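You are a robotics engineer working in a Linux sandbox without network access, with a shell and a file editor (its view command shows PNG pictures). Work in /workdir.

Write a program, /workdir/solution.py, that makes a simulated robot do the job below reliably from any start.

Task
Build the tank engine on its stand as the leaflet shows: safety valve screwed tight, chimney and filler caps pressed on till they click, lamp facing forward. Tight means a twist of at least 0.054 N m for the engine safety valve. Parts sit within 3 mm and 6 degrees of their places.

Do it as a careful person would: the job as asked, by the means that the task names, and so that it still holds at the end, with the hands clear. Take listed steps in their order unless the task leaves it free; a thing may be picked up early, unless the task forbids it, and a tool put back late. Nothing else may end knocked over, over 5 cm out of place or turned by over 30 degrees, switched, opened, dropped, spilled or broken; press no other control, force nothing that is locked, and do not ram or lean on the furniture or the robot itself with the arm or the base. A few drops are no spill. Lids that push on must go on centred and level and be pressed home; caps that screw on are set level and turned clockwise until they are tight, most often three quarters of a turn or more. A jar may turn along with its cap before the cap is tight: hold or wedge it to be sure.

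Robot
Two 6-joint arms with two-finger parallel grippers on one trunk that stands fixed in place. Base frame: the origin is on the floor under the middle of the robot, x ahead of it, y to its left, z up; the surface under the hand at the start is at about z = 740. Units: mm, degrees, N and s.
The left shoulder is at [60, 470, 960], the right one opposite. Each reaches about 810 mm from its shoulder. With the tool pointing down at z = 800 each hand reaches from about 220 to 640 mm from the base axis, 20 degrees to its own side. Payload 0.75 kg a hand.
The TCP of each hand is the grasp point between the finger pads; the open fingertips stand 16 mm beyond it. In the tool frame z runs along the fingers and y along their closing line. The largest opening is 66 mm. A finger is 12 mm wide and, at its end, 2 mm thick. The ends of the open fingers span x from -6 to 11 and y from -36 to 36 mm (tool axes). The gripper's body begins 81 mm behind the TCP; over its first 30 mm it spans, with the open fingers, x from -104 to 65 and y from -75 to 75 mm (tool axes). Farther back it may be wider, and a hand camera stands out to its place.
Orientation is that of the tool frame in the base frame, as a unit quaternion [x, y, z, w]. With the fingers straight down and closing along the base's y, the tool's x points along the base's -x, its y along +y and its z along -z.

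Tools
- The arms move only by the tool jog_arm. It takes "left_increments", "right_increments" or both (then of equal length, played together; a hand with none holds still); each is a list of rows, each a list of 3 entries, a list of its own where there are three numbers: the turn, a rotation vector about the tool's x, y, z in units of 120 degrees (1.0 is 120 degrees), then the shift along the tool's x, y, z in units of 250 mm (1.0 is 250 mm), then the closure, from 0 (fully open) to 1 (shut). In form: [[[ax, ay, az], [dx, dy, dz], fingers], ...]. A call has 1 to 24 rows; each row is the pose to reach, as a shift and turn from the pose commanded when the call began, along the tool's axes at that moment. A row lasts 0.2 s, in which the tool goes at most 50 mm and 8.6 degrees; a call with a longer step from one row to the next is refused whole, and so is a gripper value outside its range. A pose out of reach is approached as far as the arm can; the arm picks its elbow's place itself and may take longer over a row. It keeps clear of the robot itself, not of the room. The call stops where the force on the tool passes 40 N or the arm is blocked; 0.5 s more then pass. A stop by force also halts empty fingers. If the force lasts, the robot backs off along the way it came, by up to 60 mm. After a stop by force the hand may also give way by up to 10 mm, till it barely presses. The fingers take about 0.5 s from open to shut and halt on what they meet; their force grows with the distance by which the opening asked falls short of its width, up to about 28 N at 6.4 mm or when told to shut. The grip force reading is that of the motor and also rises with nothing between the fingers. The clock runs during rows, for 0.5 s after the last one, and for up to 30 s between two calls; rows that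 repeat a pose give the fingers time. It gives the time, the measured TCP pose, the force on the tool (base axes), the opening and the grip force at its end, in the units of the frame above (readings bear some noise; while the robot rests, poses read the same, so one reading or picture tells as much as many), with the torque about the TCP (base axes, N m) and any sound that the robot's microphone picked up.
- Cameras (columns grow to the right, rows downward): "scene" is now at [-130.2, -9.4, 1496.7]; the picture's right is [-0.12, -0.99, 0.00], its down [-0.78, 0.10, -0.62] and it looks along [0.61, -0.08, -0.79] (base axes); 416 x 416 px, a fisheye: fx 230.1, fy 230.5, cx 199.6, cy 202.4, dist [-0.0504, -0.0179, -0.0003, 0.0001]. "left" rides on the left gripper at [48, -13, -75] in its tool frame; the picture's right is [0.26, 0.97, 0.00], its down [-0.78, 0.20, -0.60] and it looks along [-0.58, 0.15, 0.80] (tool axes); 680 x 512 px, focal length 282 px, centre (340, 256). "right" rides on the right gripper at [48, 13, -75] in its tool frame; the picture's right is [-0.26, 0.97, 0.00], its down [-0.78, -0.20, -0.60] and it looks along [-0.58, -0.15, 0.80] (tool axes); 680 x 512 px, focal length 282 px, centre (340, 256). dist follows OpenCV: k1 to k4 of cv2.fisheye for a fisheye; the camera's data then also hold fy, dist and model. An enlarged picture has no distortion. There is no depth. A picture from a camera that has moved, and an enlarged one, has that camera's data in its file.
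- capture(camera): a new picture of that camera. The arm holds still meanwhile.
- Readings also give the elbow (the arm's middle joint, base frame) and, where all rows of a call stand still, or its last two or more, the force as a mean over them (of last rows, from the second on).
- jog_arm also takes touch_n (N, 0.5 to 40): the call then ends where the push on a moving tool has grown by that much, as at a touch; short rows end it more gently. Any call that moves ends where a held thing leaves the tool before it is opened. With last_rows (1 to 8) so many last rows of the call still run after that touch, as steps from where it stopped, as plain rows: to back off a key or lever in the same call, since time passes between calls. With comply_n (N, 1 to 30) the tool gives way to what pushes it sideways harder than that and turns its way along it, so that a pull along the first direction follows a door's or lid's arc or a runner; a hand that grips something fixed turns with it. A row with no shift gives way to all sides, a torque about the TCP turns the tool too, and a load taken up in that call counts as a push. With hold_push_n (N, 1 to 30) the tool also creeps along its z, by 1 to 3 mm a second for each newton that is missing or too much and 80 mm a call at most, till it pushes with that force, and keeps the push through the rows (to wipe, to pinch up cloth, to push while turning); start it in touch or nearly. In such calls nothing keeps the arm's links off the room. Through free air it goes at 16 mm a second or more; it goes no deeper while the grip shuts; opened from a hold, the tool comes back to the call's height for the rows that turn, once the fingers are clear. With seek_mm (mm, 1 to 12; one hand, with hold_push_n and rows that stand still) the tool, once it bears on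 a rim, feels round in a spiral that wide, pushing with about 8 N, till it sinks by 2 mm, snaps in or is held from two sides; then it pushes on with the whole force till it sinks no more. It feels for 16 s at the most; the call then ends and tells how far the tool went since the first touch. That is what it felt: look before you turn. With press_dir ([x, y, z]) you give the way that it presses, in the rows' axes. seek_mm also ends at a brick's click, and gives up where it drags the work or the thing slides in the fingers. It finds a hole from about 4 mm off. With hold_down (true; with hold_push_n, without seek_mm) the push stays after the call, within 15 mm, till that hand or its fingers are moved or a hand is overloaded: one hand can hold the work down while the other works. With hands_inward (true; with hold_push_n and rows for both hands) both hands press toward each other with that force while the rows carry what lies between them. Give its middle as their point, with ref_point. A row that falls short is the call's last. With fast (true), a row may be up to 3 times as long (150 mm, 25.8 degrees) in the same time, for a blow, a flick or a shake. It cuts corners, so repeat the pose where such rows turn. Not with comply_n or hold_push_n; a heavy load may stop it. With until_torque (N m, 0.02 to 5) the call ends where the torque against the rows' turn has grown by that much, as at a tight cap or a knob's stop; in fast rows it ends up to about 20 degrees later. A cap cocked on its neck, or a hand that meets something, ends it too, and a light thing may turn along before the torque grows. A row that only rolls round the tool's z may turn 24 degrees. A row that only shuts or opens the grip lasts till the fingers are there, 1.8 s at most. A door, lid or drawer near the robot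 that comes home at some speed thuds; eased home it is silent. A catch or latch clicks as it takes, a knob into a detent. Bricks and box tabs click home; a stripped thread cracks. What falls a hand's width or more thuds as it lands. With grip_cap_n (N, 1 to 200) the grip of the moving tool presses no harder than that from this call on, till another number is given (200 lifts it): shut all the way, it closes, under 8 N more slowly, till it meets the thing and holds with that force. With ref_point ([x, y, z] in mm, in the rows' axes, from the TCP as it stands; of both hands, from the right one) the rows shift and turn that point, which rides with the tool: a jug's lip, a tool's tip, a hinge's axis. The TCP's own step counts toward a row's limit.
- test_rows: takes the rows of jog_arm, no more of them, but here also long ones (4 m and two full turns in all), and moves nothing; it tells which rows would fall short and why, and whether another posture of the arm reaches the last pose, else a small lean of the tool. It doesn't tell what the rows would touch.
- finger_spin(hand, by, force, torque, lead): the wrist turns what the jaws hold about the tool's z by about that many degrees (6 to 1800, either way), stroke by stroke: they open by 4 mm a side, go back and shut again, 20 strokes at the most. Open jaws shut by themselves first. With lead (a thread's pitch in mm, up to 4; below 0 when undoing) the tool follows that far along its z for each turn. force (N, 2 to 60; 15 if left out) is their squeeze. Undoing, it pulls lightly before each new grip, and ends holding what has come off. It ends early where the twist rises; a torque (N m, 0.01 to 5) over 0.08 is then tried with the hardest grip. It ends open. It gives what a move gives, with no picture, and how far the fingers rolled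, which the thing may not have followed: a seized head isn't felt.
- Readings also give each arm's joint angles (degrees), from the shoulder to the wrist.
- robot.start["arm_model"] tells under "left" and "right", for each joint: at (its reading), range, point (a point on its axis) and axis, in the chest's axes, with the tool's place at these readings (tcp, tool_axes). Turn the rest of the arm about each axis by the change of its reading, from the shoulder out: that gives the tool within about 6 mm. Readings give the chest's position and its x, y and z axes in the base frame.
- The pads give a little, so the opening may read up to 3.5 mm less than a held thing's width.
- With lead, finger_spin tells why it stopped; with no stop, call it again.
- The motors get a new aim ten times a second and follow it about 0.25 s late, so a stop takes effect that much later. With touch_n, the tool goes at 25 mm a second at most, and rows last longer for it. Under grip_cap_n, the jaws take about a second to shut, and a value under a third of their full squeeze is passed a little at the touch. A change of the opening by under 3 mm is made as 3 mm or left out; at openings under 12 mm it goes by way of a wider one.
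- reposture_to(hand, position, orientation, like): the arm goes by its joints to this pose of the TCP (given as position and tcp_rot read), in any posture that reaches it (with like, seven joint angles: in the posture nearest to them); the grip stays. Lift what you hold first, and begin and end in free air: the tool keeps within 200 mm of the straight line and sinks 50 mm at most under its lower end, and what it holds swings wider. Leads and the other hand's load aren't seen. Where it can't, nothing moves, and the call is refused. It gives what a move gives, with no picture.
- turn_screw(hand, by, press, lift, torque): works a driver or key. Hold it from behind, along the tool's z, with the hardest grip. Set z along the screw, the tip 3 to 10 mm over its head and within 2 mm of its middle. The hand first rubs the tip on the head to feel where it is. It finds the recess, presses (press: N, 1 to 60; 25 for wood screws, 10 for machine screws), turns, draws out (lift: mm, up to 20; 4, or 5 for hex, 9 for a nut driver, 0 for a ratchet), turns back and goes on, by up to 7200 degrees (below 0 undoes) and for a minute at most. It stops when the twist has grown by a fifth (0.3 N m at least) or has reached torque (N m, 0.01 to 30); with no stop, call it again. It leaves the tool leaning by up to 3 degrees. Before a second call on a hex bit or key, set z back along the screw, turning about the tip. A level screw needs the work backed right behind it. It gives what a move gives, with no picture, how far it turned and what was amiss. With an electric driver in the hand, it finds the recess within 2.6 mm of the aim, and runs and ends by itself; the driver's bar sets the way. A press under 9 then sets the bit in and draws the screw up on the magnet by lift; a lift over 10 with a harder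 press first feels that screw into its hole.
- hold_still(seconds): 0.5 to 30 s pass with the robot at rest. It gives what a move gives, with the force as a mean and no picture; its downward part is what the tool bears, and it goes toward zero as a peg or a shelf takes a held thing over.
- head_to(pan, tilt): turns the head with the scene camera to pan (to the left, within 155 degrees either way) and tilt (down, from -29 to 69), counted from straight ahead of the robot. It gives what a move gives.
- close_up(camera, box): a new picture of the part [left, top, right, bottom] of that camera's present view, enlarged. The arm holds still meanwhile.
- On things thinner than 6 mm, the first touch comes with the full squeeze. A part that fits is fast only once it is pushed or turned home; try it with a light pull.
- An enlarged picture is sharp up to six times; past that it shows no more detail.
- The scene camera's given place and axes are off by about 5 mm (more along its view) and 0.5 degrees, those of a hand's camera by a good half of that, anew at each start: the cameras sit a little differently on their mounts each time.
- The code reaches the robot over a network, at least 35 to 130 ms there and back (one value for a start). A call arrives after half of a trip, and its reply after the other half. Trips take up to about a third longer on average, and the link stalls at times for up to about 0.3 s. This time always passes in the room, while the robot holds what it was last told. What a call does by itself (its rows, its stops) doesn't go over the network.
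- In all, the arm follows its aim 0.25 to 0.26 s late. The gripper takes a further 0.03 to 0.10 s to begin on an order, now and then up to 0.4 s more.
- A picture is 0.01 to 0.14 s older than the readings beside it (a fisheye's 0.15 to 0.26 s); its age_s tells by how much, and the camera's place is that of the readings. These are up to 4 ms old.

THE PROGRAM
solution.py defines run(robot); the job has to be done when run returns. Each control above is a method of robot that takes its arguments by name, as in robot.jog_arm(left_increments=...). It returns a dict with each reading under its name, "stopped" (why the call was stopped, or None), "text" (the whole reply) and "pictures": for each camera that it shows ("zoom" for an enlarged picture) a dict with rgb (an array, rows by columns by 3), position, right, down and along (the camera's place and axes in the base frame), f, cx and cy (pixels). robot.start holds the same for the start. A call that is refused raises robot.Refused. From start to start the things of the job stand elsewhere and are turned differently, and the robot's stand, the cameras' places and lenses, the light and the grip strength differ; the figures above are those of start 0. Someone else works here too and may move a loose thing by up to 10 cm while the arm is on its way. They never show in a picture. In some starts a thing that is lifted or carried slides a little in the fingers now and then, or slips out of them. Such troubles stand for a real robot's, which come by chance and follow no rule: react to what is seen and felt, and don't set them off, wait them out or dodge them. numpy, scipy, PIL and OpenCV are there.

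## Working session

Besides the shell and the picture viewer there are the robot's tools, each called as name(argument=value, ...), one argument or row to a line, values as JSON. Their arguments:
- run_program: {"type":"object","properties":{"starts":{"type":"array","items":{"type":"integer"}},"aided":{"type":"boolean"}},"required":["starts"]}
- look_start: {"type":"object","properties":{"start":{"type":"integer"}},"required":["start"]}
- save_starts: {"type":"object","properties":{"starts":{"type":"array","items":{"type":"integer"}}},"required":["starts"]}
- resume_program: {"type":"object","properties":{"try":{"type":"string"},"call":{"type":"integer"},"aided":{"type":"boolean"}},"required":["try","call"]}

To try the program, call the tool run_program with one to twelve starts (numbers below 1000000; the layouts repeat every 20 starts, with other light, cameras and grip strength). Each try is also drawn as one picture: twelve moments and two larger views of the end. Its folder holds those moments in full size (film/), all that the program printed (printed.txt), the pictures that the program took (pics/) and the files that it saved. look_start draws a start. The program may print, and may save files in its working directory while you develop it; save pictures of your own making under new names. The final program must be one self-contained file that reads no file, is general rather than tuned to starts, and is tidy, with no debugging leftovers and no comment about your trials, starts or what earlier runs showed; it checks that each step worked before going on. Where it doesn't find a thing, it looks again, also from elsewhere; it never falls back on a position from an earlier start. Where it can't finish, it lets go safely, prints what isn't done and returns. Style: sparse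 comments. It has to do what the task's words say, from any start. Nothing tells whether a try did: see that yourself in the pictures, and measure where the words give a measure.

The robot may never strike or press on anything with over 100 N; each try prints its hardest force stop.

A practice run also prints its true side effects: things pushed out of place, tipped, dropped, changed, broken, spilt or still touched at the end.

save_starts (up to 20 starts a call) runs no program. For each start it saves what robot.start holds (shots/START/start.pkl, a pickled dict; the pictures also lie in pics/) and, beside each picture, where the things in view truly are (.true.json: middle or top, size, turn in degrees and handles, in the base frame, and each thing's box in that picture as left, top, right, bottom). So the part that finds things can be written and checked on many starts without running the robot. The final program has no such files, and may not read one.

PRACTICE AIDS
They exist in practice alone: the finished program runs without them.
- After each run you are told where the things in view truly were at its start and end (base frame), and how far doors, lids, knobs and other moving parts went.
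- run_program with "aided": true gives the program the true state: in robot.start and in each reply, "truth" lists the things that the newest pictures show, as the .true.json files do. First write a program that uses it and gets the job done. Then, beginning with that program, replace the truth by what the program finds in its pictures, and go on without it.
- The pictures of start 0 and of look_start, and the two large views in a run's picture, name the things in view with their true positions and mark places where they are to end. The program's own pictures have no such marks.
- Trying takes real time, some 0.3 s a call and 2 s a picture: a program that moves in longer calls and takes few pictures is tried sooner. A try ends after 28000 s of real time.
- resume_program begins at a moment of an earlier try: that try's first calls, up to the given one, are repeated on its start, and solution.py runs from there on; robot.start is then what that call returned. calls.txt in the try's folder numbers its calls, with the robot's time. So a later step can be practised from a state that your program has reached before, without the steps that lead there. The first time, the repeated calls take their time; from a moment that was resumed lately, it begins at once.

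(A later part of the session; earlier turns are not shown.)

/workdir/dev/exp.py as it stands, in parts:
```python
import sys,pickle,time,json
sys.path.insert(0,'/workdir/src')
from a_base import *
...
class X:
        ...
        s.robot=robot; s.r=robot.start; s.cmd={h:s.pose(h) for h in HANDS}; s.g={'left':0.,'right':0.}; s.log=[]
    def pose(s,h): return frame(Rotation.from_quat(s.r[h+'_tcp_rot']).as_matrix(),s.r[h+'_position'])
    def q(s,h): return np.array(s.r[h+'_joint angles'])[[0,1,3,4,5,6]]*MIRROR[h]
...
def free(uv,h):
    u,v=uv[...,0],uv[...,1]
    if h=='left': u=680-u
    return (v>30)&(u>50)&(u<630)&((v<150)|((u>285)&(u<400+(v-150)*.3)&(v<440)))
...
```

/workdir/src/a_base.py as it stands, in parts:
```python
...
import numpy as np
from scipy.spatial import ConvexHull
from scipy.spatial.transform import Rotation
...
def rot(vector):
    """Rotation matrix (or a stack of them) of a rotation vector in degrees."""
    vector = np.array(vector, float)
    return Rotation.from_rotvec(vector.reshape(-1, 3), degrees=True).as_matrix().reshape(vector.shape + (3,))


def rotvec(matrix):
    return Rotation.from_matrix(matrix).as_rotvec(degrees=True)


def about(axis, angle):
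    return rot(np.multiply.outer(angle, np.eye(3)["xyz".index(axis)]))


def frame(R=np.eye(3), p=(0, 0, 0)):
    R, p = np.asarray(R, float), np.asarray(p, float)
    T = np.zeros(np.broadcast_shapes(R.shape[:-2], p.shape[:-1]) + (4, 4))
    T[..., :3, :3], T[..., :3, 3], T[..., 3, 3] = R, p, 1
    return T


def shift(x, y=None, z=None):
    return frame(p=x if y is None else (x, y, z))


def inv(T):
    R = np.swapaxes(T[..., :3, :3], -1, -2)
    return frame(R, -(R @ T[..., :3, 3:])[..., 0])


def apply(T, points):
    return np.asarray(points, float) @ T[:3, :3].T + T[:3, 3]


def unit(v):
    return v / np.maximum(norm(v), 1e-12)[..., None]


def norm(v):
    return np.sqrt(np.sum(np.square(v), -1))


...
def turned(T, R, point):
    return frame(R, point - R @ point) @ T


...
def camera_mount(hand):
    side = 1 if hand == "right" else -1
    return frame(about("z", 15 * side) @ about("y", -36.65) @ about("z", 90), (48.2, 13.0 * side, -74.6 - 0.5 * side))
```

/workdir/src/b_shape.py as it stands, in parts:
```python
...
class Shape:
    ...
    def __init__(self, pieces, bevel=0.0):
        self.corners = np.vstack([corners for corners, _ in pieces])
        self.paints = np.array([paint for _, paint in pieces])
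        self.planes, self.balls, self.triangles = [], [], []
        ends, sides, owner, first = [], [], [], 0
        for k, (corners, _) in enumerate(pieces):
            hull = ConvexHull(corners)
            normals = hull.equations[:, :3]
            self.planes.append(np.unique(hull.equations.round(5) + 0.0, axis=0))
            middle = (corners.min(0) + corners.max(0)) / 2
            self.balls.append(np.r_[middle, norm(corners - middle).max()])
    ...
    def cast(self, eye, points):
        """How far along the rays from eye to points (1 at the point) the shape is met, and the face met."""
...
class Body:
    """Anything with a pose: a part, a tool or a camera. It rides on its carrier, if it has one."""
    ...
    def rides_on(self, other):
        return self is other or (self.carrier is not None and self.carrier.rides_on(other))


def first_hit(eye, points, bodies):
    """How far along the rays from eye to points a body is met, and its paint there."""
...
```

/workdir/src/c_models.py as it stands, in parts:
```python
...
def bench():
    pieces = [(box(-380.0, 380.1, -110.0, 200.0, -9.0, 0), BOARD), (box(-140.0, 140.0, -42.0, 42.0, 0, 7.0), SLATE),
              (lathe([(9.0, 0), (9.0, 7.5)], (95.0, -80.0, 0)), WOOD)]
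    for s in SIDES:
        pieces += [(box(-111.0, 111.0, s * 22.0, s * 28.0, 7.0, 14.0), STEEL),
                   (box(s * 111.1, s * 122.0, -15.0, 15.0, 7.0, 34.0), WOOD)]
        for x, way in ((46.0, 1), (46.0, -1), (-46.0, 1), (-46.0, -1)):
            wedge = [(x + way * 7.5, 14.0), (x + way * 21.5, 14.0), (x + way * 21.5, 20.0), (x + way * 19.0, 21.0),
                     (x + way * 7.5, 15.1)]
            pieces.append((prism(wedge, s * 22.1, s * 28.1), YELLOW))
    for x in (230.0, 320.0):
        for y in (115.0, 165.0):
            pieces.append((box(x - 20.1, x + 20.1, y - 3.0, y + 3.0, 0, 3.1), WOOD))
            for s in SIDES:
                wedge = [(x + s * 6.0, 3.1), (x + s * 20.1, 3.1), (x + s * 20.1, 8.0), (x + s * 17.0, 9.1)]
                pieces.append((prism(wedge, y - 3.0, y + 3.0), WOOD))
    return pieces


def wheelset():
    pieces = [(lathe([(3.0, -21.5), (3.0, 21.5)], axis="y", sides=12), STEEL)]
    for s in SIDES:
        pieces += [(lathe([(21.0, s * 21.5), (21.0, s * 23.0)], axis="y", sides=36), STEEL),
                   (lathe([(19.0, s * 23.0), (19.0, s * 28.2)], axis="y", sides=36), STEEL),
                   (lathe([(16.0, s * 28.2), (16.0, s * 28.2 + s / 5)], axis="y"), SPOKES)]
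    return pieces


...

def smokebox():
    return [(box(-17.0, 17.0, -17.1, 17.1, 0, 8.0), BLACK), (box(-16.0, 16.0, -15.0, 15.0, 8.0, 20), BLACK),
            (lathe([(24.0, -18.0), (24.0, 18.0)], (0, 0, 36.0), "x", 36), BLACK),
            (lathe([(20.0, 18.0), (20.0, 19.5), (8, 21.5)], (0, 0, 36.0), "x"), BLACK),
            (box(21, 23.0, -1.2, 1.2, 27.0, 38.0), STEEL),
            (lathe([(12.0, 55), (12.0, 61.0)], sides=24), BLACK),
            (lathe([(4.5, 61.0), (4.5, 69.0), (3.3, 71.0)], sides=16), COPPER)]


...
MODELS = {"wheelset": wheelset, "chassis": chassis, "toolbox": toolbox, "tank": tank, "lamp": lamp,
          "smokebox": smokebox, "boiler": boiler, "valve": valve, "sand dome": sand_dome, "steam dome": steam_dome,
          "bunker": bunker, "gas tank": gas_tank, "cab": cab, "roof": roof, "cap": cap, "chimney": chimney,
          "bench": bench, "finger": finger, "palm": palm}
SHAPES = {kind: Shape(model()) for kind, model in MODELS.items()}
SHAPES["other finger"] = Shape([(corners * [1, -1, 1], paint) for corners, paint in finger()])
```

```bash
cd /workdir && cat > src/d_vision.py <<'E'
from c_models import *


# ---------------------------------------------------------------- pictures

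TONE_AXES = np.array([[0.3, 0.5, 0.2], [1.5, -1.5, 0], [0.75, 0.75, -1.5]], np.float32)


def tone(rgb):
    """Log brightness and two opponent colours."""
    return np.log(rgb + np.float32(16)) @ TONE_AXES.T


def paint_chance(tones, paint):
    return np.ones(tones.shape[:-1]) * 0.5


class View:
    """A pinhole picture, the camera that took it and what else stood in its way."""

    def __init__(self, rgb, f, centre, camera, screens=()):
        self.levels, self.f, self.centre = [rgb], f, np.array(centre, float)
        self.camera, self.screens = camera, list(screens)
        self.size = np.array(rgb.shape[1::-1])
        self.balance = np.zeros(3, np.float32)

    @property
    def eye(self):
        return self.camera.T[:3, 3]

    def project(self, points):
        T = self.camera.T
        c = (points - T[:3, 3]) @ T[:3, :3]
        return c[..., :2] / np.maximum(c[..., 2:], 1e-3) * self.f + self.centre

    def rays(self, uv):
        flat = (np.asarray(uv, float) - self.centre) / self.f
        return unit(np.insert(flat, 2, 1, -1) @ self.camera.T[:3, :3].T)

    def holds(self, uv, margin=2):
        return np.all((uv > margin) & (uv < self.size - margin), -1)

    def tones(self, uv, step=1.0):
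        """Tones at a grid of pixels that lie about a step apart."""
        level = int(np.clip(np.log2(step * 1.2), 0, 4))
        while len(self.levels) <= level:
            self.levels.append(cv2.pyrDown(self.levels[-1]))
        at = ((uv - 0.5) / 2 ** level).astype(np.float32).reshape(len(uv), -1, 2)
        rgb = cv2.remap(self.levels[level], at, None, cv2.INTER_LINEAR, borderMode=cv2.BORDER_REPLICATE)
        return tone(rgb.reshape(uv.shape[:-1] + (3,))) + self.balance


# ---------------------------------------------------------------- fitting bodies to the edges in pictures

class Outline:
    """Even samples of the edges that a body shows to a camera."""

    def __init__(self, body, view, others, count):
        shape, T = body.shape, body.T
        eye = apply(inv(T), view.eye)
        start, run = shape.segments[:, 0], shape.segments[:, 1] - shape.segments[:, 0]
        facing = np.einsum("nkj,nj->nk", shape.sides, eye - start) > 0
        k = np.flatnonzero(np.where(shape.sharp, facing.any(1), facing[:, 0] != facing[:, 1]))
        k = k[view.holds(view.project(apply(T, start[k] + run[k] / 2)))]
        ray = start[k] - eye
        length = np.cumsum(norm(np.cross(run[k], ray)) / np.sum(ray * ray, 1))
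        total = length[-1] if len(k) else 0
        count = min(count, int(total * view.f / 2))
        place = (np.arange(count) + 0.5) / max(count, 1) * total
        i = np.searchsorted(length, place)
        k, share = k[i], 1 - (length[i] - place) / np.diff(length, prepend=0)[i]
        points = start[k] + run[k] * share[:, None] + shape.inset[k]
        across = unit(np.cross(run[k], points - eye))
        across *= np.where(np.einsum("nkj,nj->n", shape.sides[k], across) < 0, -1, 1)[:, None]
        distance = norm(points - eye)
        both = points - shape.inset[k] + across * np.array([-0.1, 0.1])[:, None, None]
        hit, face = (x.reshape(2, -1) for x in shape.cast(eye, both.reshape(-1, 3)))
        paints = np.where(face < 0, -1, shape.face_paints[face])
        behind = (hit[1] - 1) * distance
        flush = np.sum(shape.face_normals[face[0]] * shape.face_normals[face[1]], 1) > 0.86
        seam = flush & (paints[0] == paints[1]) & (behind < 1.5)
        keep = np.flatnonzero((behind > -1) & (face[0] >= 0) & ~seam)
        points = apply(T, points[keep])
        hit, paint = first_hit(view.eye, apply(T, both[1, keep]), others)
        beyond = (hit - 1) * distance[keep]
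        outer = np.where(beyond < behind[keep], paint, paints[1, keep])
        clear = (beyond > -1) & view.holds(view.project(points), 3)
        keep = keep[clear]
        self.body, self.view, self.segment, self.share = body, view, k[keep], share[keep]
        self.points, self.across, self.distance = points[clear], across[keep] @ T[:3, :3].T, distance[keep]
        self.inner, self.outer = paints[0, keep], outer[clear]
        self.spacing = total / max(count, 1) * self.distance

    def search(self, reach):
        """Looks across each sample for the three likeliest edges: their offsets (mm) and weights."""
        view, n = self.view, len(self.points)
        uv = view.project(self.points)
        sideways = view.project(self.points + 0.1 * self.across) * 10 - uv * 10
        tangent = unit(np.cross(self.across, self.points - view.eye))
        lengthways = view.project(self.points + 0.1 * tangent) * 10 - uv * 10
        self.pixel = 1 / norm(sideways)
        self.step = step = np.maximum(reach * self.distance / np.median(self.distance) / 10, 0.7 * self.pixel)
        grid = (uv[:, None, None] + np.arange(-14, 15)[:, None] * (sideways * step[:, None])[:, None, None]
                + np.array([-1.5, 0, 1.5])[:, None, None] * (lengthways * step[:, None])[:, None, None])
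        tones = view.tones(grid, np.median(step / self.pixel))
        line = (tones[:, 0] + tones[:, 1] + tones[:, 2]) / 3
        slope = norm(line[:, 4:] + 2 * line[:, 3:-1] - 2 * line[:, 1:-3] - line[:, :-4]) / 3
        skew = norm(tones[:, 2, 2:-2] - tones[:, 0, 2:-2]) * 0.8
        before, here, after = slope[:, :-2], slope[:, 1:-1], slope[:, 2:]
        weight = (here > before) * (here >= after) * here ** 2 / (here ** 2 + 0.012)
        weight *= (here ** 2 / (here ** 2 + skew[:, 1:-1] ** 2 + 1e-9)) ** 2 * view.holds(grid[:, 1, 3:-3])
        own = paint_chance(line, self.inner[:, None])
        weight *= (0.2 + 0.8 * own[:, :-6]) * (1 - 0.7 * own[:, 6:] * (self.inner != self.outer)[:, None])
        best = np.arange(n)[:, None], np.argsort(-weight, 1)[:, :3]
        fine = (before - after)[best] / np.minimum(2 * (before - 2 * here + after)[best], -1e-9)
        self.offsets, self.weights = (best[1] - 11 + np.clip(fine, -1, 1)) * step[:, None], weight[best]
        self.noise = np.hypot(0.1, np.maximum(0.4 * self.pixel, 0.3 * step))
        return self

    def match(self, moved, blur):
        """The likely offset of each sample's edge, and the belief in it, once the samples have moved."""
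        width = np.maximum(blur * self.step, 1.3 * self.noise)
        chance = self.weights * np.exp(-0.5 * ((self.offsets - moved[:, None]) / width[:, None]) ** 2)
        total = chance.sum(1)
        return np.sum(chance * self.offsets, 1) / (total + 1e-12), total / (total + 0.06)

    def lever(self, body):
        """How far the samples move across for a shift (mm) and a turn (degrees) of a body."""
        sign = self.body.rides_on(body) - self.view.camera.rides_on(body)
        return sign * np.hstack([self.across, np.radians(np.cross(self.points - body.middle, self.across))])


def leeway(shift_mm, turn_deg, axes=np.eye(3)):
    """Covariance of a pose, from spreads along some axes."""
    basis = np.kron(np.eye(2), axes)
    return basis @ np.diag(np.r_[np.broadcast_to(shift_mm, 3), np.broadcast_to(turn_deg, 3)] ** 2.0) @ basis.T


def offset(body, T):
    """Shift of a body's middle, and its turn, from another pose of it."""
    return np.r_[body.middle - body.at(T).middle, rotvec(body.T[:3, :3] @ T[:3, :3].T)]


def nudge(body, change):
    body.T = shift(change[:3]) @ turned(body.T, rot(change[3:]), body.middle)


def outlines(views, seen, others, reach, count):
    found = []
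    for view in views:
        for body in seen:
            screens = [b for b in (*seen, *others, *view.screens) if b is not body]
            line = Outline(body, view, screens, count)
            if len(line.points) > 5:
                found.append(line.search(reach))
    return found


def fit(views, seen, free, others=(), reaches=(4, 2, 1), count=260, homes=None):
    """Moves the free bodies, each within its leeway, till the edges of the seen ones lie on those in the views.

    Returns the covariance of each free body's pose."""
    bodies = list(free)
    homes = {body: body.local for body in bodies} | (homes or {})
    prior = block_diag(*[np.linalg.inv(free[body]) for body in bodies])
    normal = prior
    for reach in reaches:
        lines = outlines(views, seen, others, reach, count)
        levers = [np.hstack([line.lever(body) for body in bodies]) for line in lines]
        away = np.concatenate([offset(b, b.carrier.T @ homes[b] if b.carrier else homes[b]) for b in bodies])
        change = np.zeros(len(prior))
        for blur in (5, 3.5, 2.5, 1.7, 1.2, 0.8, 0.8):
            normal, pull = prior.copy(), -prior @ away
            for line, lever in zip(lines, levers):
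                offsets, belief = line.match(lever @ change, blur)
                weight = belief * np.minimum(line.spacing / 3, 1) / (line.noise ** 2 + (0.5 * blur * line.step) ** 2)
                normal += lever.T * weight @ lever
                pull += lever.T * weight @ offsets
            change = np.linalg.solve(normal, pull)
        for k, body in enumerate(bodies):
            nudge(body, change[6 * k:6 * k + 6])
    spread = np.linalg.inv(normal)
    return {body: spread[6 * k:6 * k + 6, 6 * k:6 * k + 6] for k, body in enumerate(bodies)}
E
sed -i 's/^from scipy.spatial import ConvexHull/from scipy.linalg import block_diag\nfrom scipy.spatial import ConvexHull/' src/a_base.py
cat > dev/dv.py <<'E'
import sys,pickle,time,json,glob,os
os.environ['OMP_NUM_THREADS']=os.environ['OPENBLAS_NUM_THREADS']='1'
sys.path.insert(0,'/workdir/src')
from d_vision import *
np.set_printoptions(linewidth=200,suppress=True,precision=2)
NAMES={'wheelset':'wheelset','engine chassis':'chassis','side tank':'tank','smokebox':'smokebox','engine boiler':'boiler','gas tank':'gas tank','engine cab':'cab','coal bunker':'bunker','cab roof':'roof','steam dome':'steam dome','sand dome':'sand dome','head lamp':'lamp','footplate toolbox':'toolbox','engine safety valve':'valve','engine chimney':'chimney','filler cap':'cap'}
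def campose(pic): return frame(Rotation.from_matrix(np.array([pic[k] for k in('right','down','along')]).T).as_matrix(),pic['position'])
def mkview(pic,cam,screens=()): return View(pic['rgb'],pic['f'],(pic['cx'],pic['cy']),cam,screens)
def hand_bodies(h,width=66,T=np.eye(4)):
    tool=Body('palm',SHAPES['palm'],T); cam=Body('camera',None,camera_mount(h),tool)
    F=[Body('finger',SHAPES['finger'],shift(0,width/2,0),tool),Body('finger',SHAPES['other finger'],shift(0,-width/2,0),tool)]
    return tool,cam,F
def draw(view,bodies,others=(),scale=1,crop=None,match=True,count=900,gamma=.75,size=None):
    im=view.levels[0]; o=np.zeros(2)
    if crop is not None:
        uv=view.project(apply(crop.T,crop.shape.corners)); c=(uv.min(0)+uv.max(0))/2; r=(uv.max(0)-uv.min(0)).max()*.6+4
        o=c-r; scale=size/(2*r)
        im=cv2.warpAffine(im,np.array([[scale,0,-(o[0]-.5)*scale-.5],[0,scale,-(o[1]-.5)*scale-.5]]),(size,size),flags=cv2.INTER_CUBIC)
    elif scale!=1: im=cv2.resize(im,None,fx=scale,fy=scale,interpolation=cv2.INTER_CUBIC)
    im=(255*(im/255.)**gamma).astype(np.uint8).copy()
    for l in outlines([view],bodies,others,1,count):
        b=l.match(np.zeros(len(l.points)),.8)[1]
        for (u,v),w in zip((view.project(l.points)-o)*scale-.5,b):
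            if abs(u)<5000 and abs(v)<5000: cv2.circle(im,(int(u*8),int(v*8)),8,(0,255,255) if w>.5 else (255,0,255),-1,cv2.LINE_AA,3)
    return im
def save(im,f='/workdir/v/a.png'): cv2.imwrite(f,im[:,:,::-1])
def grid(ims,cols,labels=None):
    h=max(i.shape[0] for i in ims); w=max(i.shape[1] for i in ims); ims=[np.pad(i,((0,h-i.shape[0]),(0,w-i.shape[1]),(0,0))) for i in ims]
    for i,t in zip(ims,labels or []): cv2.putText(i,str(t),(3,14),0,.5,(255,255,0),1,cv2.LINE_AA)
    while len(ims)%cols: ims.append(ims[0]*0)
    return np.vstack([np.hstack(ims[i:i+cols]) for i in range(0,len(ims),cols)])
def truths(L):
    T={}
    for l in L:
        t=l.get('truth') or []
        for x in (t['things'] if isinstance(t,dict) else t):
            if x['name'] in NAMES: T.setdefault((NAMES[x['name']],*np.round(np.array(x['centre'][:2])/8).tolist()),x)
    return list(T.values())
def truth_body(x,az=0):
    k=NAMES[x['name']]; s=SHAPES[k]; R=about('z',x['yaw']+180)
    if k!='wheelset' and x['tilt']>1: R=rot(x['tilt']*np.array([np.cos(np.radians(az)),np.sin(np.radians(az)),0]))@R
    return Body(k,s,frame(R,np.array(x['centre'])-R@s.middle))
E
cat > /tmp/a.py <<'E'
import sys; sys.path.insert(0,'dev')
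from dv import *
L=pickle.load(open('runs/011_start0/log.pkl','rb'))
T=truths(L)
for x in T: print({k:v for k,v in x.items() if k!='box'})
cam=Body('camera',None,campose(L[1]['pic']))
V=[mkview(l['pic'],cam) for l in L if l['tag']=='tile']
bench=Body('bench',SHAPES['bench'],frame(about('z',90),[530,-180,749]))
B=[truth_body(x) for x in T if x['tilt']<4]
t=time.time(); C0=cam.T
fit(V,[bench]+B,{cam:leeway(5,.5)},reaches=(16,8,4,2)); print(time.time()-t,offset(cam,C0))
save(grid([draw(V[i],[bench]+B,scale=1.5) for i in (10,9,8,7,4,3,2,1)],4))
E
python3 /tmp/a.py
```

```text
{'name': 'wheelset', 'centre': [385.0, 136.0, 771.0], 'size': [42.0, 57.0, 42.0], 'yaw': -90.0, 'tilt': 3, 'foot_top_z': [749.0, 793.0]}
{'name': 'wheelset', 'centre': [321.0, -2.0, 765.0], 'size': [42.0, 57.0, 42.0], 'yaw': -65.0, 'tilt': 13, 'foot_top_z': [738.0, 792.0]}
{'name': 'engine chassis', 'centre': [400.0, -178.0, 770.0], 'size': [260.0, 92.0, 42.0], 'yaw': -94.0, 'tilt': 0, 'foot_top_z': [749.0, 791.0]}
{'name': 'side tank', 'centre': [449.0, 44.0, 767.0], 'size': [105.0, 21.0, 36.0], 'yaw': 57.0, 'tilt': 0, 'foot_top_z': [749.0, 785.0]}
{'name': 'side tank', 'centre': [485.0, 161.0, 767.0], 'size': [105.0, 21.0, 36.0], 'yaw': 134.0, 'tilt': 0, 'foot_top_z': [749.0, 785.0]}
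{'name': 'smokebox', 'centre': [623.0, -64.0, 784.0], 'size': [41.0, 48.0, 71.0], 'yaw': 78.0, 'tilt': 0, 'foot_top_z': [749.0, 820.0]}
{'name': 'engine boiler', 'centre': [635.0, 210.0, 779.0], 'size': [114.0, 42.0, 67.0], 'yaw': 43.0, 'tilt': 6, 'foot_top_z': [740.0, 818.0]}
{'name': 'gas tank', 'centre': [602.0, -607.0, 753.0], 'size': [26.0, 26.0, 49.0], 'yaw': 178.0, 'tilt': 90, 'foot_top_z': [735.0, 771.0]}
{'name': 'engine cab', 'centre': [585.0, -380.0, 791.0], 'size': [45.0, 88.0, 84.0], 'yaw': -94.0, 'tilt': 0, 'foot_top_z': [749.0, 833.0]}
{'name': 'coal bunker', 'centre': [429.0, -582.0, 749.0], 'size': [19.0, 60.0, 36.0], 'yaw': 82.0, 'tilt': 90, 'foot_top_z': [740.0, 759.0]}
{'name': 'cab roof', 'centre': [331.0, -453.0, 761.0], 'size': [53.0, 96.0, 25.0], 'yaw': 179.0, 'tilt': 0, 'foot_top_z': [749.0, 774.0]}
{'name': 'steam dome', 'centre': [532.0, -557.0, 762.0], 'size': [25.0, 25.0, 27.0], 'yaw': -95.0, 'tilt': 0, 'foot_top_z': [749.0, 776.0]}
{'name': 'sand dome', 'centre': [368.0, -346.0, 760.0], 'size': [21.0, 21.0, 23.0], 'yaw': -92.0, 'tilt': 0, 'foot_top_z': [749.0, 772.0]}
{'name': 'head lamp', 'centre': [613.0, -113.0, 761.0], 'size': [14.0, 14.0, 25.0], 'yaw': 154.0, 'tilt': 0, 'foot_top_z': [749.0, 774.0]}
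{'name': 'footplate toolbox', 'centre': [398.0, -414.0, 758.0], 'size': [31.0, 16.0, 18.0], 'yaw': -180.0, 'tilt': 0, 'foot_top_z': [749.0, 767.0]}
{'name': 'engine safety valve', 'centre': [665.0, 92.0, 748.0], 'size': [17.0, 16.0, 31.0], 'yaw': -167.0, 'tilt': 90, 'foot_top_z': [740.0, 756.0]}
{'name': 'engine chimney', 'centre': [654.0, -212.0, 755.0], 'size': [22.0, 22.0, 48.0], 'yaw': -6.0, 'tilt': 102, 'foot_top_z': [739.0, 771.0]}
{'name': 'filler cap', 'centre': [653.0, -319.0, 746.0], 'size': [15.0, 15.0, 13.0], 'yaw': -90.0, 'tilt': 0, 'foot_top_z': [740.0, 753.0]}
{'name': 'filler cap', 'centre': [686.0, -423.0, 746.0], 'size': [15.0, 15.0, 13.0], 'yaw': -151.0, 'tilt': 0, 'foot_top_z': [740.0, 753.0]}
1.0460357666015625 [-8.17 -0.84  8.7   0.16  0.56  0.26]
```

View /workdir/v/a.png

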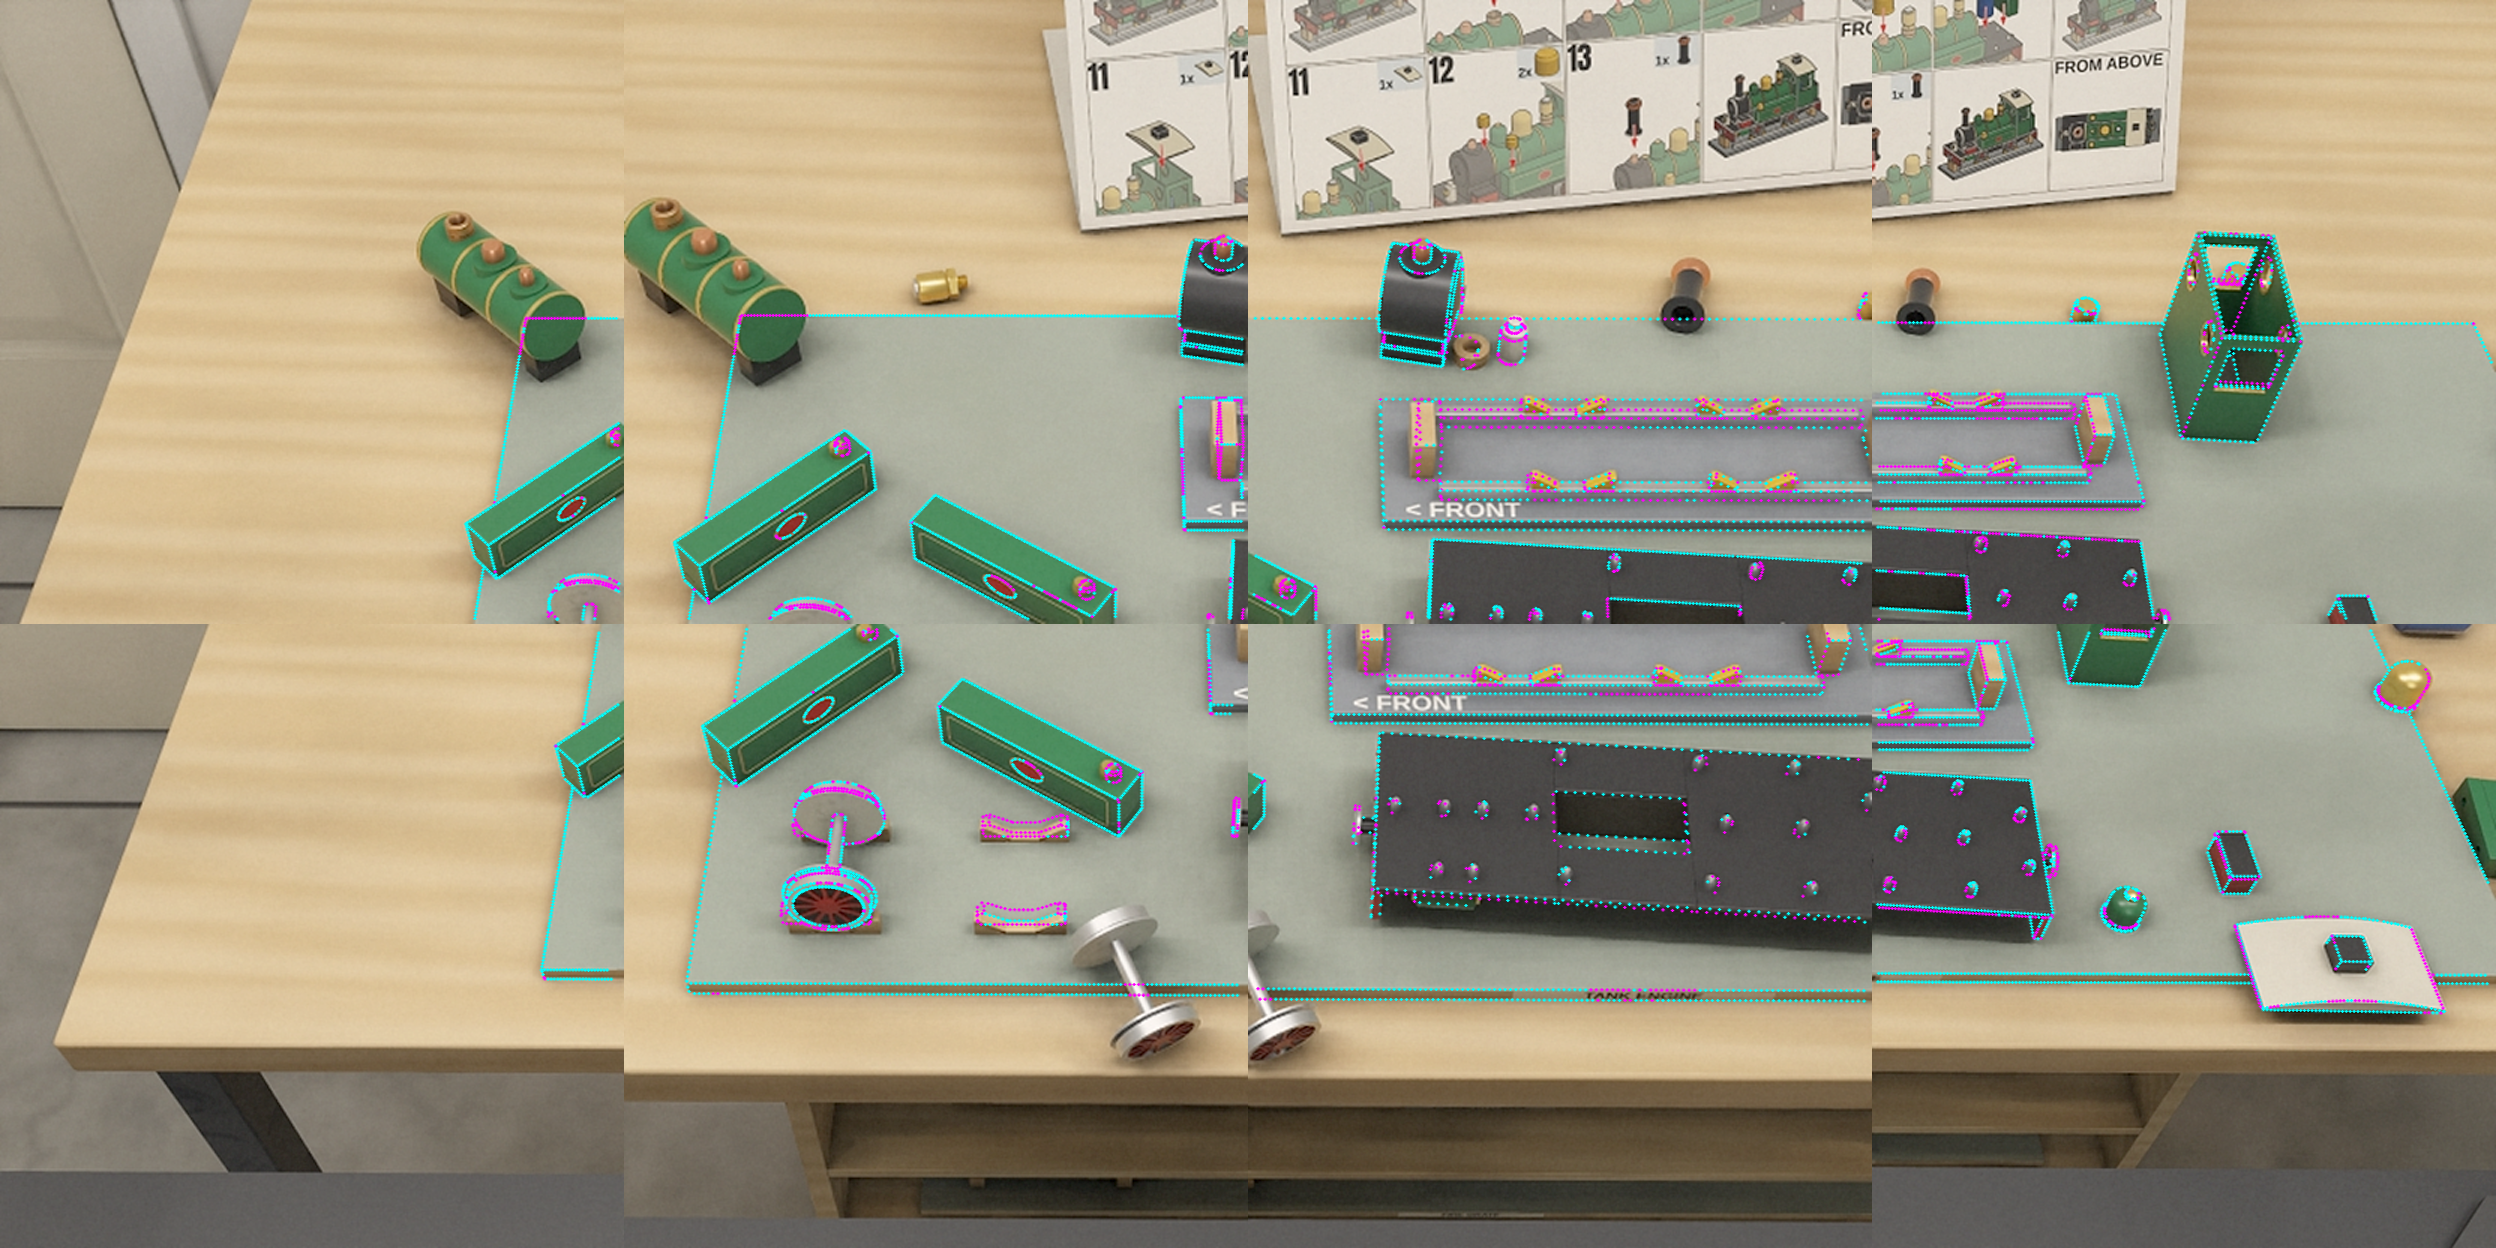

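```bash
cd /workdir && cat >> dev/dv.py <<'E'
def support(views,seen,others=(),count=200):
    L=outlines(views,seen,others,1.2,count)
    return sum((l.match(np.zeros(len(l.points)),1.5)[1]*l.spacing).sum() for l in L)/max(1e-9,sum(l.spacing.sum() for l in L))
E
cat > dev/init8.py <<'E'
import sys; sys.path.insert(0,'/workdir/dev')
from dv import *
rng=np.random.default_rng(0)
L=pickle.load(open('runs/011_start0/log.pkl','rb'))
T=truths(L)
cam=Body('camera',None,campose(L[1]['pic']))
V=[mkview(l['pic'],cam) for l in L if l['tag']=='tile']
bench=Body('bench',SHAPES['bench'],frame(about('z',90),[530,-180,749]))
B=[truth_body(x) for x in T if x['tilt']<4]
fit(V,[bench]+B,{cam:leeway(5,.5)},reaches=(16,8,4,2))
for x in T:
    if x['tilt']<4: continue
    best=[]
    for az in range(0,360,20):
        b=truth_body(x,az)
        if b.kind in('gas tank','valve','chimney'): b.T=turned(b.T,rot(b.T[:3,2]*rng.uniform(0,60)),b.middle)
        W=[v for v in V if v.holds(v.project(b.middle),20)]
        fit(W,[b],{b:leeway(2,15)},B,reaches=(5,3,2,1.5)); best.append((support(W,[b],B),az,b))
    s,az,b=max(best,key=lambda t:t[0]); B.append(b); print(b.kind,s,az,b.middle)
pickle.dump(([(b.kind,b.T) for b in B],cam.T),open('/tmp/b0.pkl','wb'))
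save(grid([draw([v for v in V if v.holds(v.project(b.middle),30)][0],[b],[o for o in B if o is not b],crop=b,size=300,count=200) for b in B],7))
E
python3 dev/init8.py
```

```text
wheelset 0.6855983227080099 0 [323.19  -1.84 760.35]
boiler 0.777511296367111 220 [635.86 211.57 778.24]
gas tank 0.7652319783862728 340 [ 601.66 -607.79  751.81]
bunker 0.6928696166699451 340 [ 428.09 -584.01  749.17]
valve 0.7394292694503231 220 [664.67  92.42 748.23]
chimney 0.8178197548492917 100 [ 651.47 -211.94  757.85]
```

View /workdir/v/a.png

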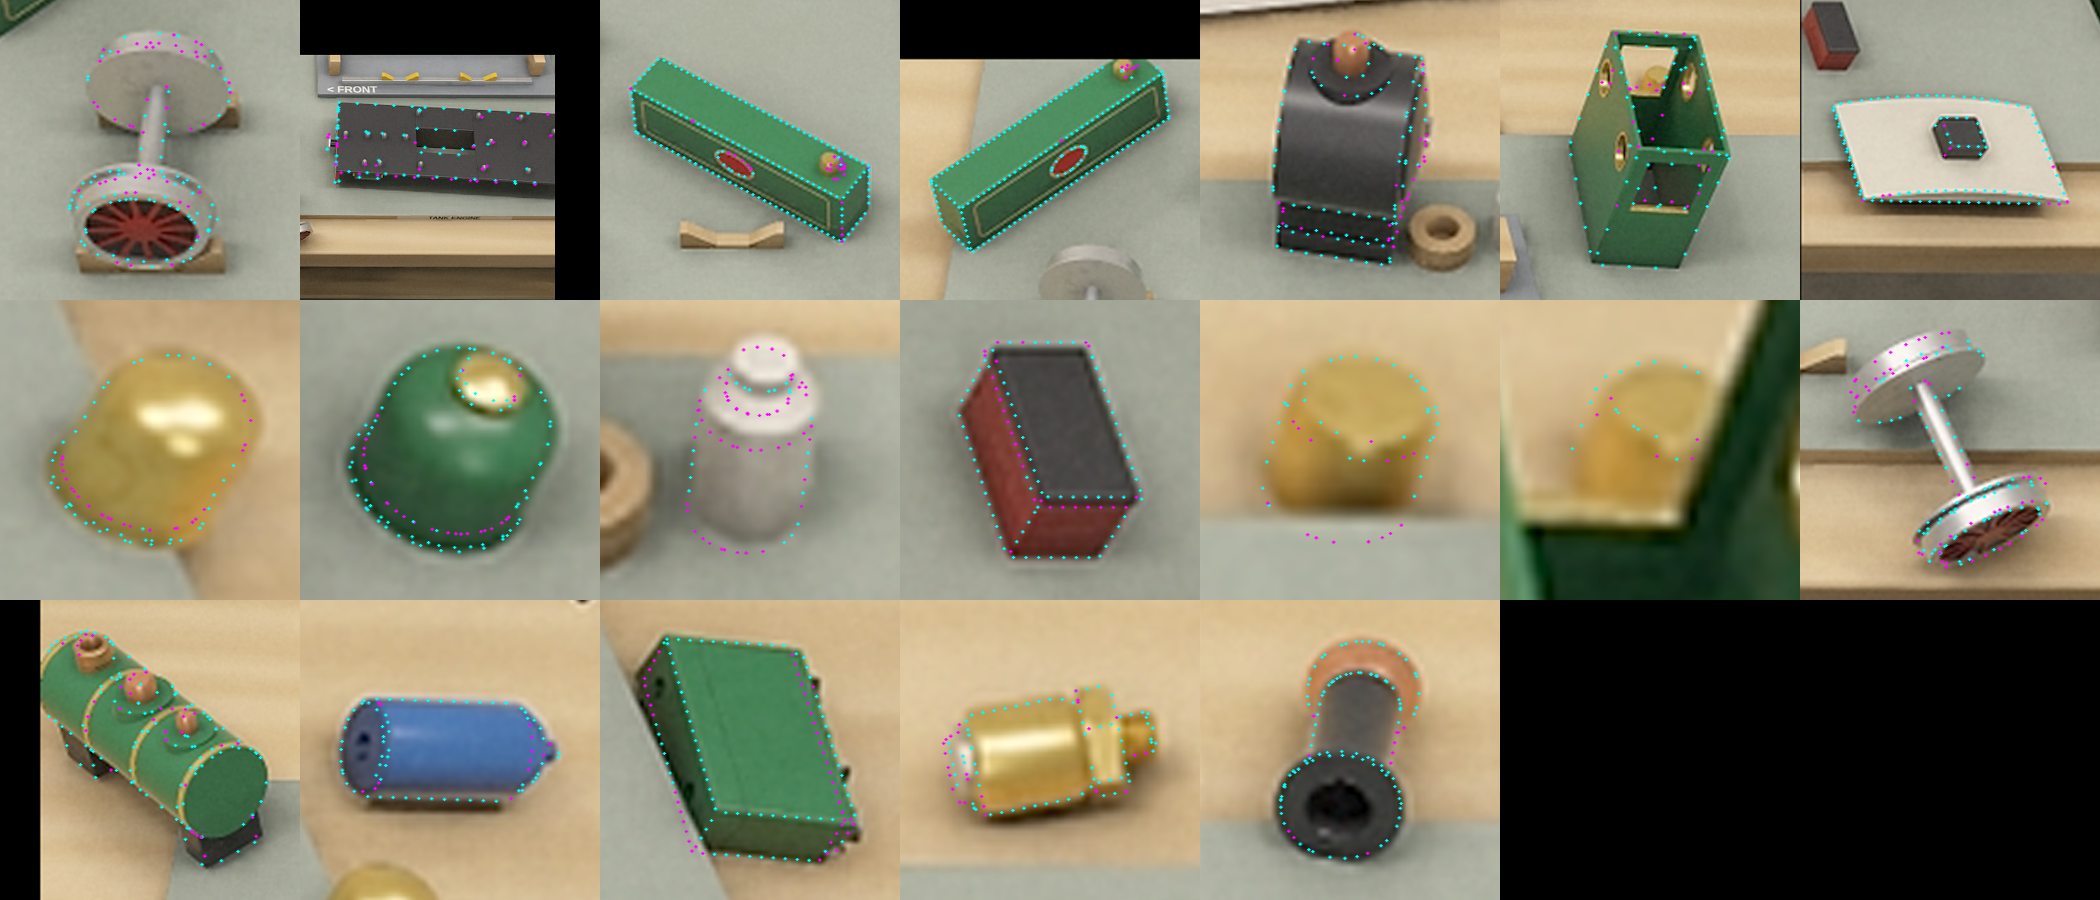

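```bash
cd /workdir && sed -i 's/for y in (115.0, 165.0):/for y in (121.0, 171.0):/' src/c_models.py && cat > dev/bundle.py <<'E'
import sys,re; sys.path.insert(0,'/workdir/dev')
from dv import *
import b_shape
SRC='/workdir/src/c_models.py'
NUM=re.compile(r'(?<![\w.])\d+\.\d+')
class Params:
    """float literals of a model function are its parameters; equal literals are tied"""
    def __init__(s):
        s.src=open(SRC).read(); s.block={}; s.val={}
        for k in MODELS:
            fn=MODELS[k].__name__
            m=re.search(r'def %s\(\):\n(?:(?:    .*)?\n)+?(?=\n\S)'%fn,s.src); b=m.group(0)
            if k=='chassis': b=re.search(r'FOOTPLATE_PINS = .*\n.*\n',s.src).group(0)+b
            s.block[k]=b; s.val[k]={t:float(t) for t in dict.fromkeys(NUM.findall(b))}
    def pieces(s,k,val=None):
        val=val or s.val[k]; import c_models; g=dict(vars(c_models))
        exec(NUM.sub(lambda m:repr(float(val[m.group(0)])),s.block[k]),g); return g[MODELS[k].__name__]()
    def deriv(s,k):
        c0=np.vstack([c for c,_ in s.pieces(k)])
        return np.array([(np.vstack([c for c,_ in s.pieces(k,s.val[k]|{t:v+.01})])-c0)/.01 for t,v in s.val[k].items()])
    def install(s,k):
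        SHAPES[k].__init__(s.pieces(k),SHAPES[k].bevel)
        if k=='finger': SHAPES['other finger'].__init__([(c*[1,-1,1],p) for c,p in s.pieces(k)])
def bundle(groups,free,P,kinds,reaches,count=200,sig=1.5,homes=None,verbose=True):
    """groups: (views, seen, others)"""
    bodies=list(free); ix={b:6*i for i,b in enumerate(bodies)}; n=6*len(bodies); px={}
    for k in kinds: px[k]=n; n+=len(P.val[k])
    homes={b:b.local for b in bodies}|(homes or {})
    prior=block_diag(*[np.linalg.inv(free[b]) for b in bodies],np.eye(n-6*len(bodies))/sig**2)
    for reach in reaches:
        D={k:P.deriv(k) for k in kinds}; rows=[]
        for views,seen,others in groups:
            for l in outlines(views,seen,others,reach,count):
                bs=[b for b in bodies if l.body.rides_on(b)!=l.view.camera.rides_on(b)]
                J=[l.lever(b) for b in bs]; I=[np.arange(6)+ix[b] for b in bs]; k=l.body.kind
                if k in D:
                    sh=l.body.shape; e=sh.ends[l.segment]; t=sh.span[l.segment]; t=(t[:,0]+(t[:,1]-t[:,0])*l.share)[:,None]
                    d=D[k][:,e[:,0]]*(1-t)+D[k][:,e[:,1]]*t
                    if sh is SHAPES['other finger']: d=d*[1,-1,1]
                    J.append(np.einsum('pnj,nj->np',d,l.across@l.body.T[:3,:3])); I.append(np.arange(len(d))+px[k])
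                if J: rows.append((l,np.hstack(J),np.concatenate(I)))
        away=np.concatenate([offset(b,b.carrier.T@homes[b] if b.carrier else homes[b]) for b in bodies]+[[v-float(t) for t,v in P.val[k].items()] for k in kinds])
        ch=np.zeros(n)
        for blur in (5,3.5,2.5,1.7,1.2,.8,.8):
            N=prior.copy(); g=-prior@away; sup=[]
            for l,J,I in rows:
                o,b=l.match(J@ch[I],blur); w=b*np.minimum(l.spacing/3,1)/(l.noise**2+(.5*blur*l.step)**2)
                N[np.ix_(I,I)]+=J.T*w@J; g[I]+=J.T*w@o; sup.append(b)
            ch=np.linalg.solve(N,g)
        for b in bodies: nudge(b,ch[ix[b]:ix[b]+6])
        for k in kinds:
            for i,t in enumerate(P.val[k]): P.val[k][t]+=ch[px[k]+i]
            P.install(k)
        if verbose: print('reach',reach,'support %.3f'%np.concatenate(sup).mean(),flush=True)
    sd=np.sqrt(np.diag(np.linalg.inv(N)))
    if verbose:
        for k in kinds: print(k+':',' '.join('%s>%.2f%s'%(t,v,'?' if sd[px[k]+i]>.15 else '') for i,(t,v) in enumerate(P.val[k].items()) if sd[px[k]+i]<.7*sig))
E
sed -i 's/        self.paints = np.array(\[paint for _, paint in pieces\])/        self.paints, self.bevel = np.array([paint for _, paint in pieces]), bevel/' src/b_shape.py
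cat > dev/init8b.py <<'E'
import sys; sys.path.insert(0,'/workdir/dev')
from dv import *
rng=np.random.default_rng(0)
B,_=pickle.load(open('/tmp/b0.pkl','rb')); B=[Body(k,SHAPES[k],T) for k,T in B]
bench=Body('bench',SHAPES['bench'],frame(about('z',90),[530,-180,749]))
L=pickle.load(open('runs/008_start0/log.pkl','rb')); out={}
for i,l in enumerate(L):
    if l['tag']!='base': continue
    h=l['h']; tool,cam,F=hand_bodies(h); tool.T=campose(l['pic'])@inv(cam.local); T0=tool.T
    v=mkview(l['pic'],cam,F); S=[bench]+[b for b in B if (b.kind!='cab' or i<52) and b.shape.radius>25]
    best=(0,T0)
    for k in range(14):
        tool.T=T0
        if k: nudge(tool,np.r_[0,0,0,rng.normal(0,2,3)])
        fit([v],S,{tool:leeway(8,3)},reaches=(35,16,7,3),count=100,homes={tool:T0})
        s=support([v],S)
        if s>best[0]: best=(s,tool.T)
        if s>.62: break
    tool.T=best[1]; out[i]=tool.T; D=inv(T0)@tool.T
    print(i,h,k,'%.2f'%best[0],tool.T[:3,3]-T0[:3,3],rotvec(D[:3,:3]),flush=True)
pickle.dump(out,open('/tmp/c8.pkl','wb'))
E
time python3 dev/init8b.py
```

```text
0 right 0 0.78 [-1.34  2.92 -0.64] [-3.73 -1.27  1.6 ]
3 right 0 0.76 [-5.5   2.82 -2.98] [-3.23 -0.12  2.15]
5 right 0 0.76 [-8.38  2.28 -4.57] [-3.66 -1.42  1.21]
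8 right 0 0.72 [-4.17  3.5   3.36] [-3.13 -0.96  2.13]
10 right 0 0.74 [-5.61  3.55 -1.41] [-3.64 -1.    1.28]
13 right 3 0.76 [-8.42  4.46 -5.17] [-3.31  0.7   1.  ]
16 right 4 0.68 [-7.38  4.62 -7.63] [-1.94 -0.01  2.53]
19 right 0 0.68 [-9.98  1.38 -2.47] [-2.19 -0.6   2.57]
22 right 2 0.73 [-9.14  2.89 -0.97] [-2.8  -0.46  2.57]
26 right 0 0.72 [-9.67  2.87 -1.77] [-2.02 -1.64  2.45]
28 right 0 0.75 [-9.7   2.88 -2.91] [-3.14 -1.87  1.09]
30 right 0 0.74 [-4.68  5.03  1.7 ] [-2.83 -1.92  0.98]
32 right 5 0.73 [-0.61  2.87  2.34] [-1.59 -3.49  1.67]
34 right 0 0.74 [-2.41  0.6  -0.93] [-2.1  -2.35  1.73]
36 right 13 0.61 [-2.73  2.57 -3.31] [-3.36 -2.02  0.45]
39 right 10 0.63 [-2.08  1.15  5.46] [-1.96 -3.17  1.37]
42 right 0 0.74 [ 0.34 -1.67  6.77] [-2.71 -2.9   1.16]
43 right 13 0.59 [-1.49 -0.88  4.36] [-1.   -4.04  1.68]
46 right 10 0.62 [ 0.12 -6.24  5.25] [-1.44 -4.3   1.13]
49 right 13 0.38 [-1.82 -8.89  4.92] [-0.95 -4.24  1.41]
51 right 13 0.37 [8.02 0.16 7.77] [0.88 0.33 3.42]
54 right 4 0.65 [-2.29 -3.62  4.46] [ 1.47 -3.77  1.98]
55 right 5 0.70 [ 0.84 -5.84  1.89] [ 0.28 -3.7   1.88]
59 right 1 0.73 [-0.22 -0.2   1.83] [-1.84 -3.59  1.38]
61 right 0 0.62 [-0.28 -2.51  0.22] [-3.54 -1.1   2.02]
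63 right 0 0.66 [ 2.82 -7.36 -0.04] [-3.91  2.97  1.44]
65 right 13 0.52 [-25.4    3.31  -5.25] [-3.87 -7.16 -1.78]
67 right 2 0.62 [ -0.19  18.68 -14.73] [-0.65 -0.18  1.25]
70 right 4 0.80 [-1.71  2.89 -1.95] [-2.84  2.02  1.04]
73 right 2 0.66 [-2.45  0.21  5.87] [-3.61 -1.34  1.93]
76 right 0 0.65 [-6.68  2.98 -0.07] [-2.06 -0.5   2.49]
79 right 0 0.72 [-5.26  1.4   1.21] [-1.67 -2.94  1.74]
81 right 0 0.72 [0.6  0.74 2.21] [ 3.42 -1.09  1.26]
84 right 0 0.69 [-0.33  2.87  2.26] [2.61 1.14 0.83]
87 right 0 0.67 [-2.65  0.83  0.03] [ 3.35 -0.21  1.61]
89 right 0 0.68 [ 2.85 -2.15  1.9 ] [3.28 1.68 0.35]
91 right 0 0.69 [ 0.59 -1.89 -6.23] [ 3.26  0.72 -0.06]
94 right 5 0.70 [  1.04 -10.56  -0.09] [3.27 0.3  0.91]
96 right 1 0.67 [-1.68 -8.8   3.03] [ 3.21 -2.08  2.14]
98 right 0 0.69 [-3.04 -3.05  2.33] [ 1.6  -2.26  3.44]
101 right 0 0.73 [ -4.71 -11.1    3.3 ] [ 1.99 -1.49  3.01]
104 right 0 0.69 [-7.15  5.26 -4.62] [-1.28  2.95  1.26]
107 right 0 0.71 [1.04 1.64 0.31] [0.25 3.6  0.28]
109 right 0 0.74 [ 3.39 -1.19  2.85] [0.33 3.13 1.53]
112 left 13 0.63 [ 5.24 -5.19 13.56] [-1.72 -2.78 -3.06]
114 left 0 0.78 [-0.53  4.5   8.12] [-1.02 -2.34 -3.09]
116 left 0 0.70 [-0.18  2.65  7.75] [-1.91 -2.03 -2.52]
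119 left 0 0.70 [1.06 3.32 8.6 ] [-1.8  -2.74 -2.41]
121 left 1 0.71 [-0.31  5.51  8.26] [-3.4  -1.06 -2.25]
123 left 4 0.68 [-3.1  -2.46  5.71] [-0.81 -3.52 -1.61]
125 left 0 0.72 [0.97 2.15 7.29] [ 0.02 -3.77 -2.34]
127 left 2 0.63 [-1.12  4.37  9.7 ] [ 1.68 -3.84 -1.63]
129 left 0 0.69 [ 0.24 -1.75  7.02] [ 2.76 -0.26 -2.25]
132 left 0 0.70 [-1.74  1.25  4.7 ] [ 1.43 -1.46 -3.43]
134 left 0 0.76 [-5.15 -5.17 -1.82] [ 1.97  2.61 -1.25]
136 left 0 0.72 [-6.05 -5.32 -2.42] [3.45 2.29 0.07]
139 left 0 0.66 [ 0.64 -4.41  5.82] [-0.6   3.42 -0.34]
142 left 0 0.73 [ 8.3   4.8  10.37] [ 1.19  3.73 -1.08]
144 left 0 0.71 [-6.77 -2.33  3.67] [ 1.99 -1.04 -3.29]
146 left 0 0.74 [-9.9  -2.29  0.8 ] [ 2.45 -0.99 -2.91]
148 left 0 0.70 [ 2.23 -1.2   8.16] [ 0.48 -2.53 -3.1 ]
150 left 1 0.63 [-4.42 -5.6   4.76] [ 2.5  -2.82 -1.24]
154 left 3 0.72 [2.47 7.01 6.42] [-3.29 -0.99 -2.85]
156 left 4 0.73 [3.93 7.93 9.12] [-3.44  0.93 -1.88]
real	0m30.564s
user	0m28.939s
sys	0m0.424s
```

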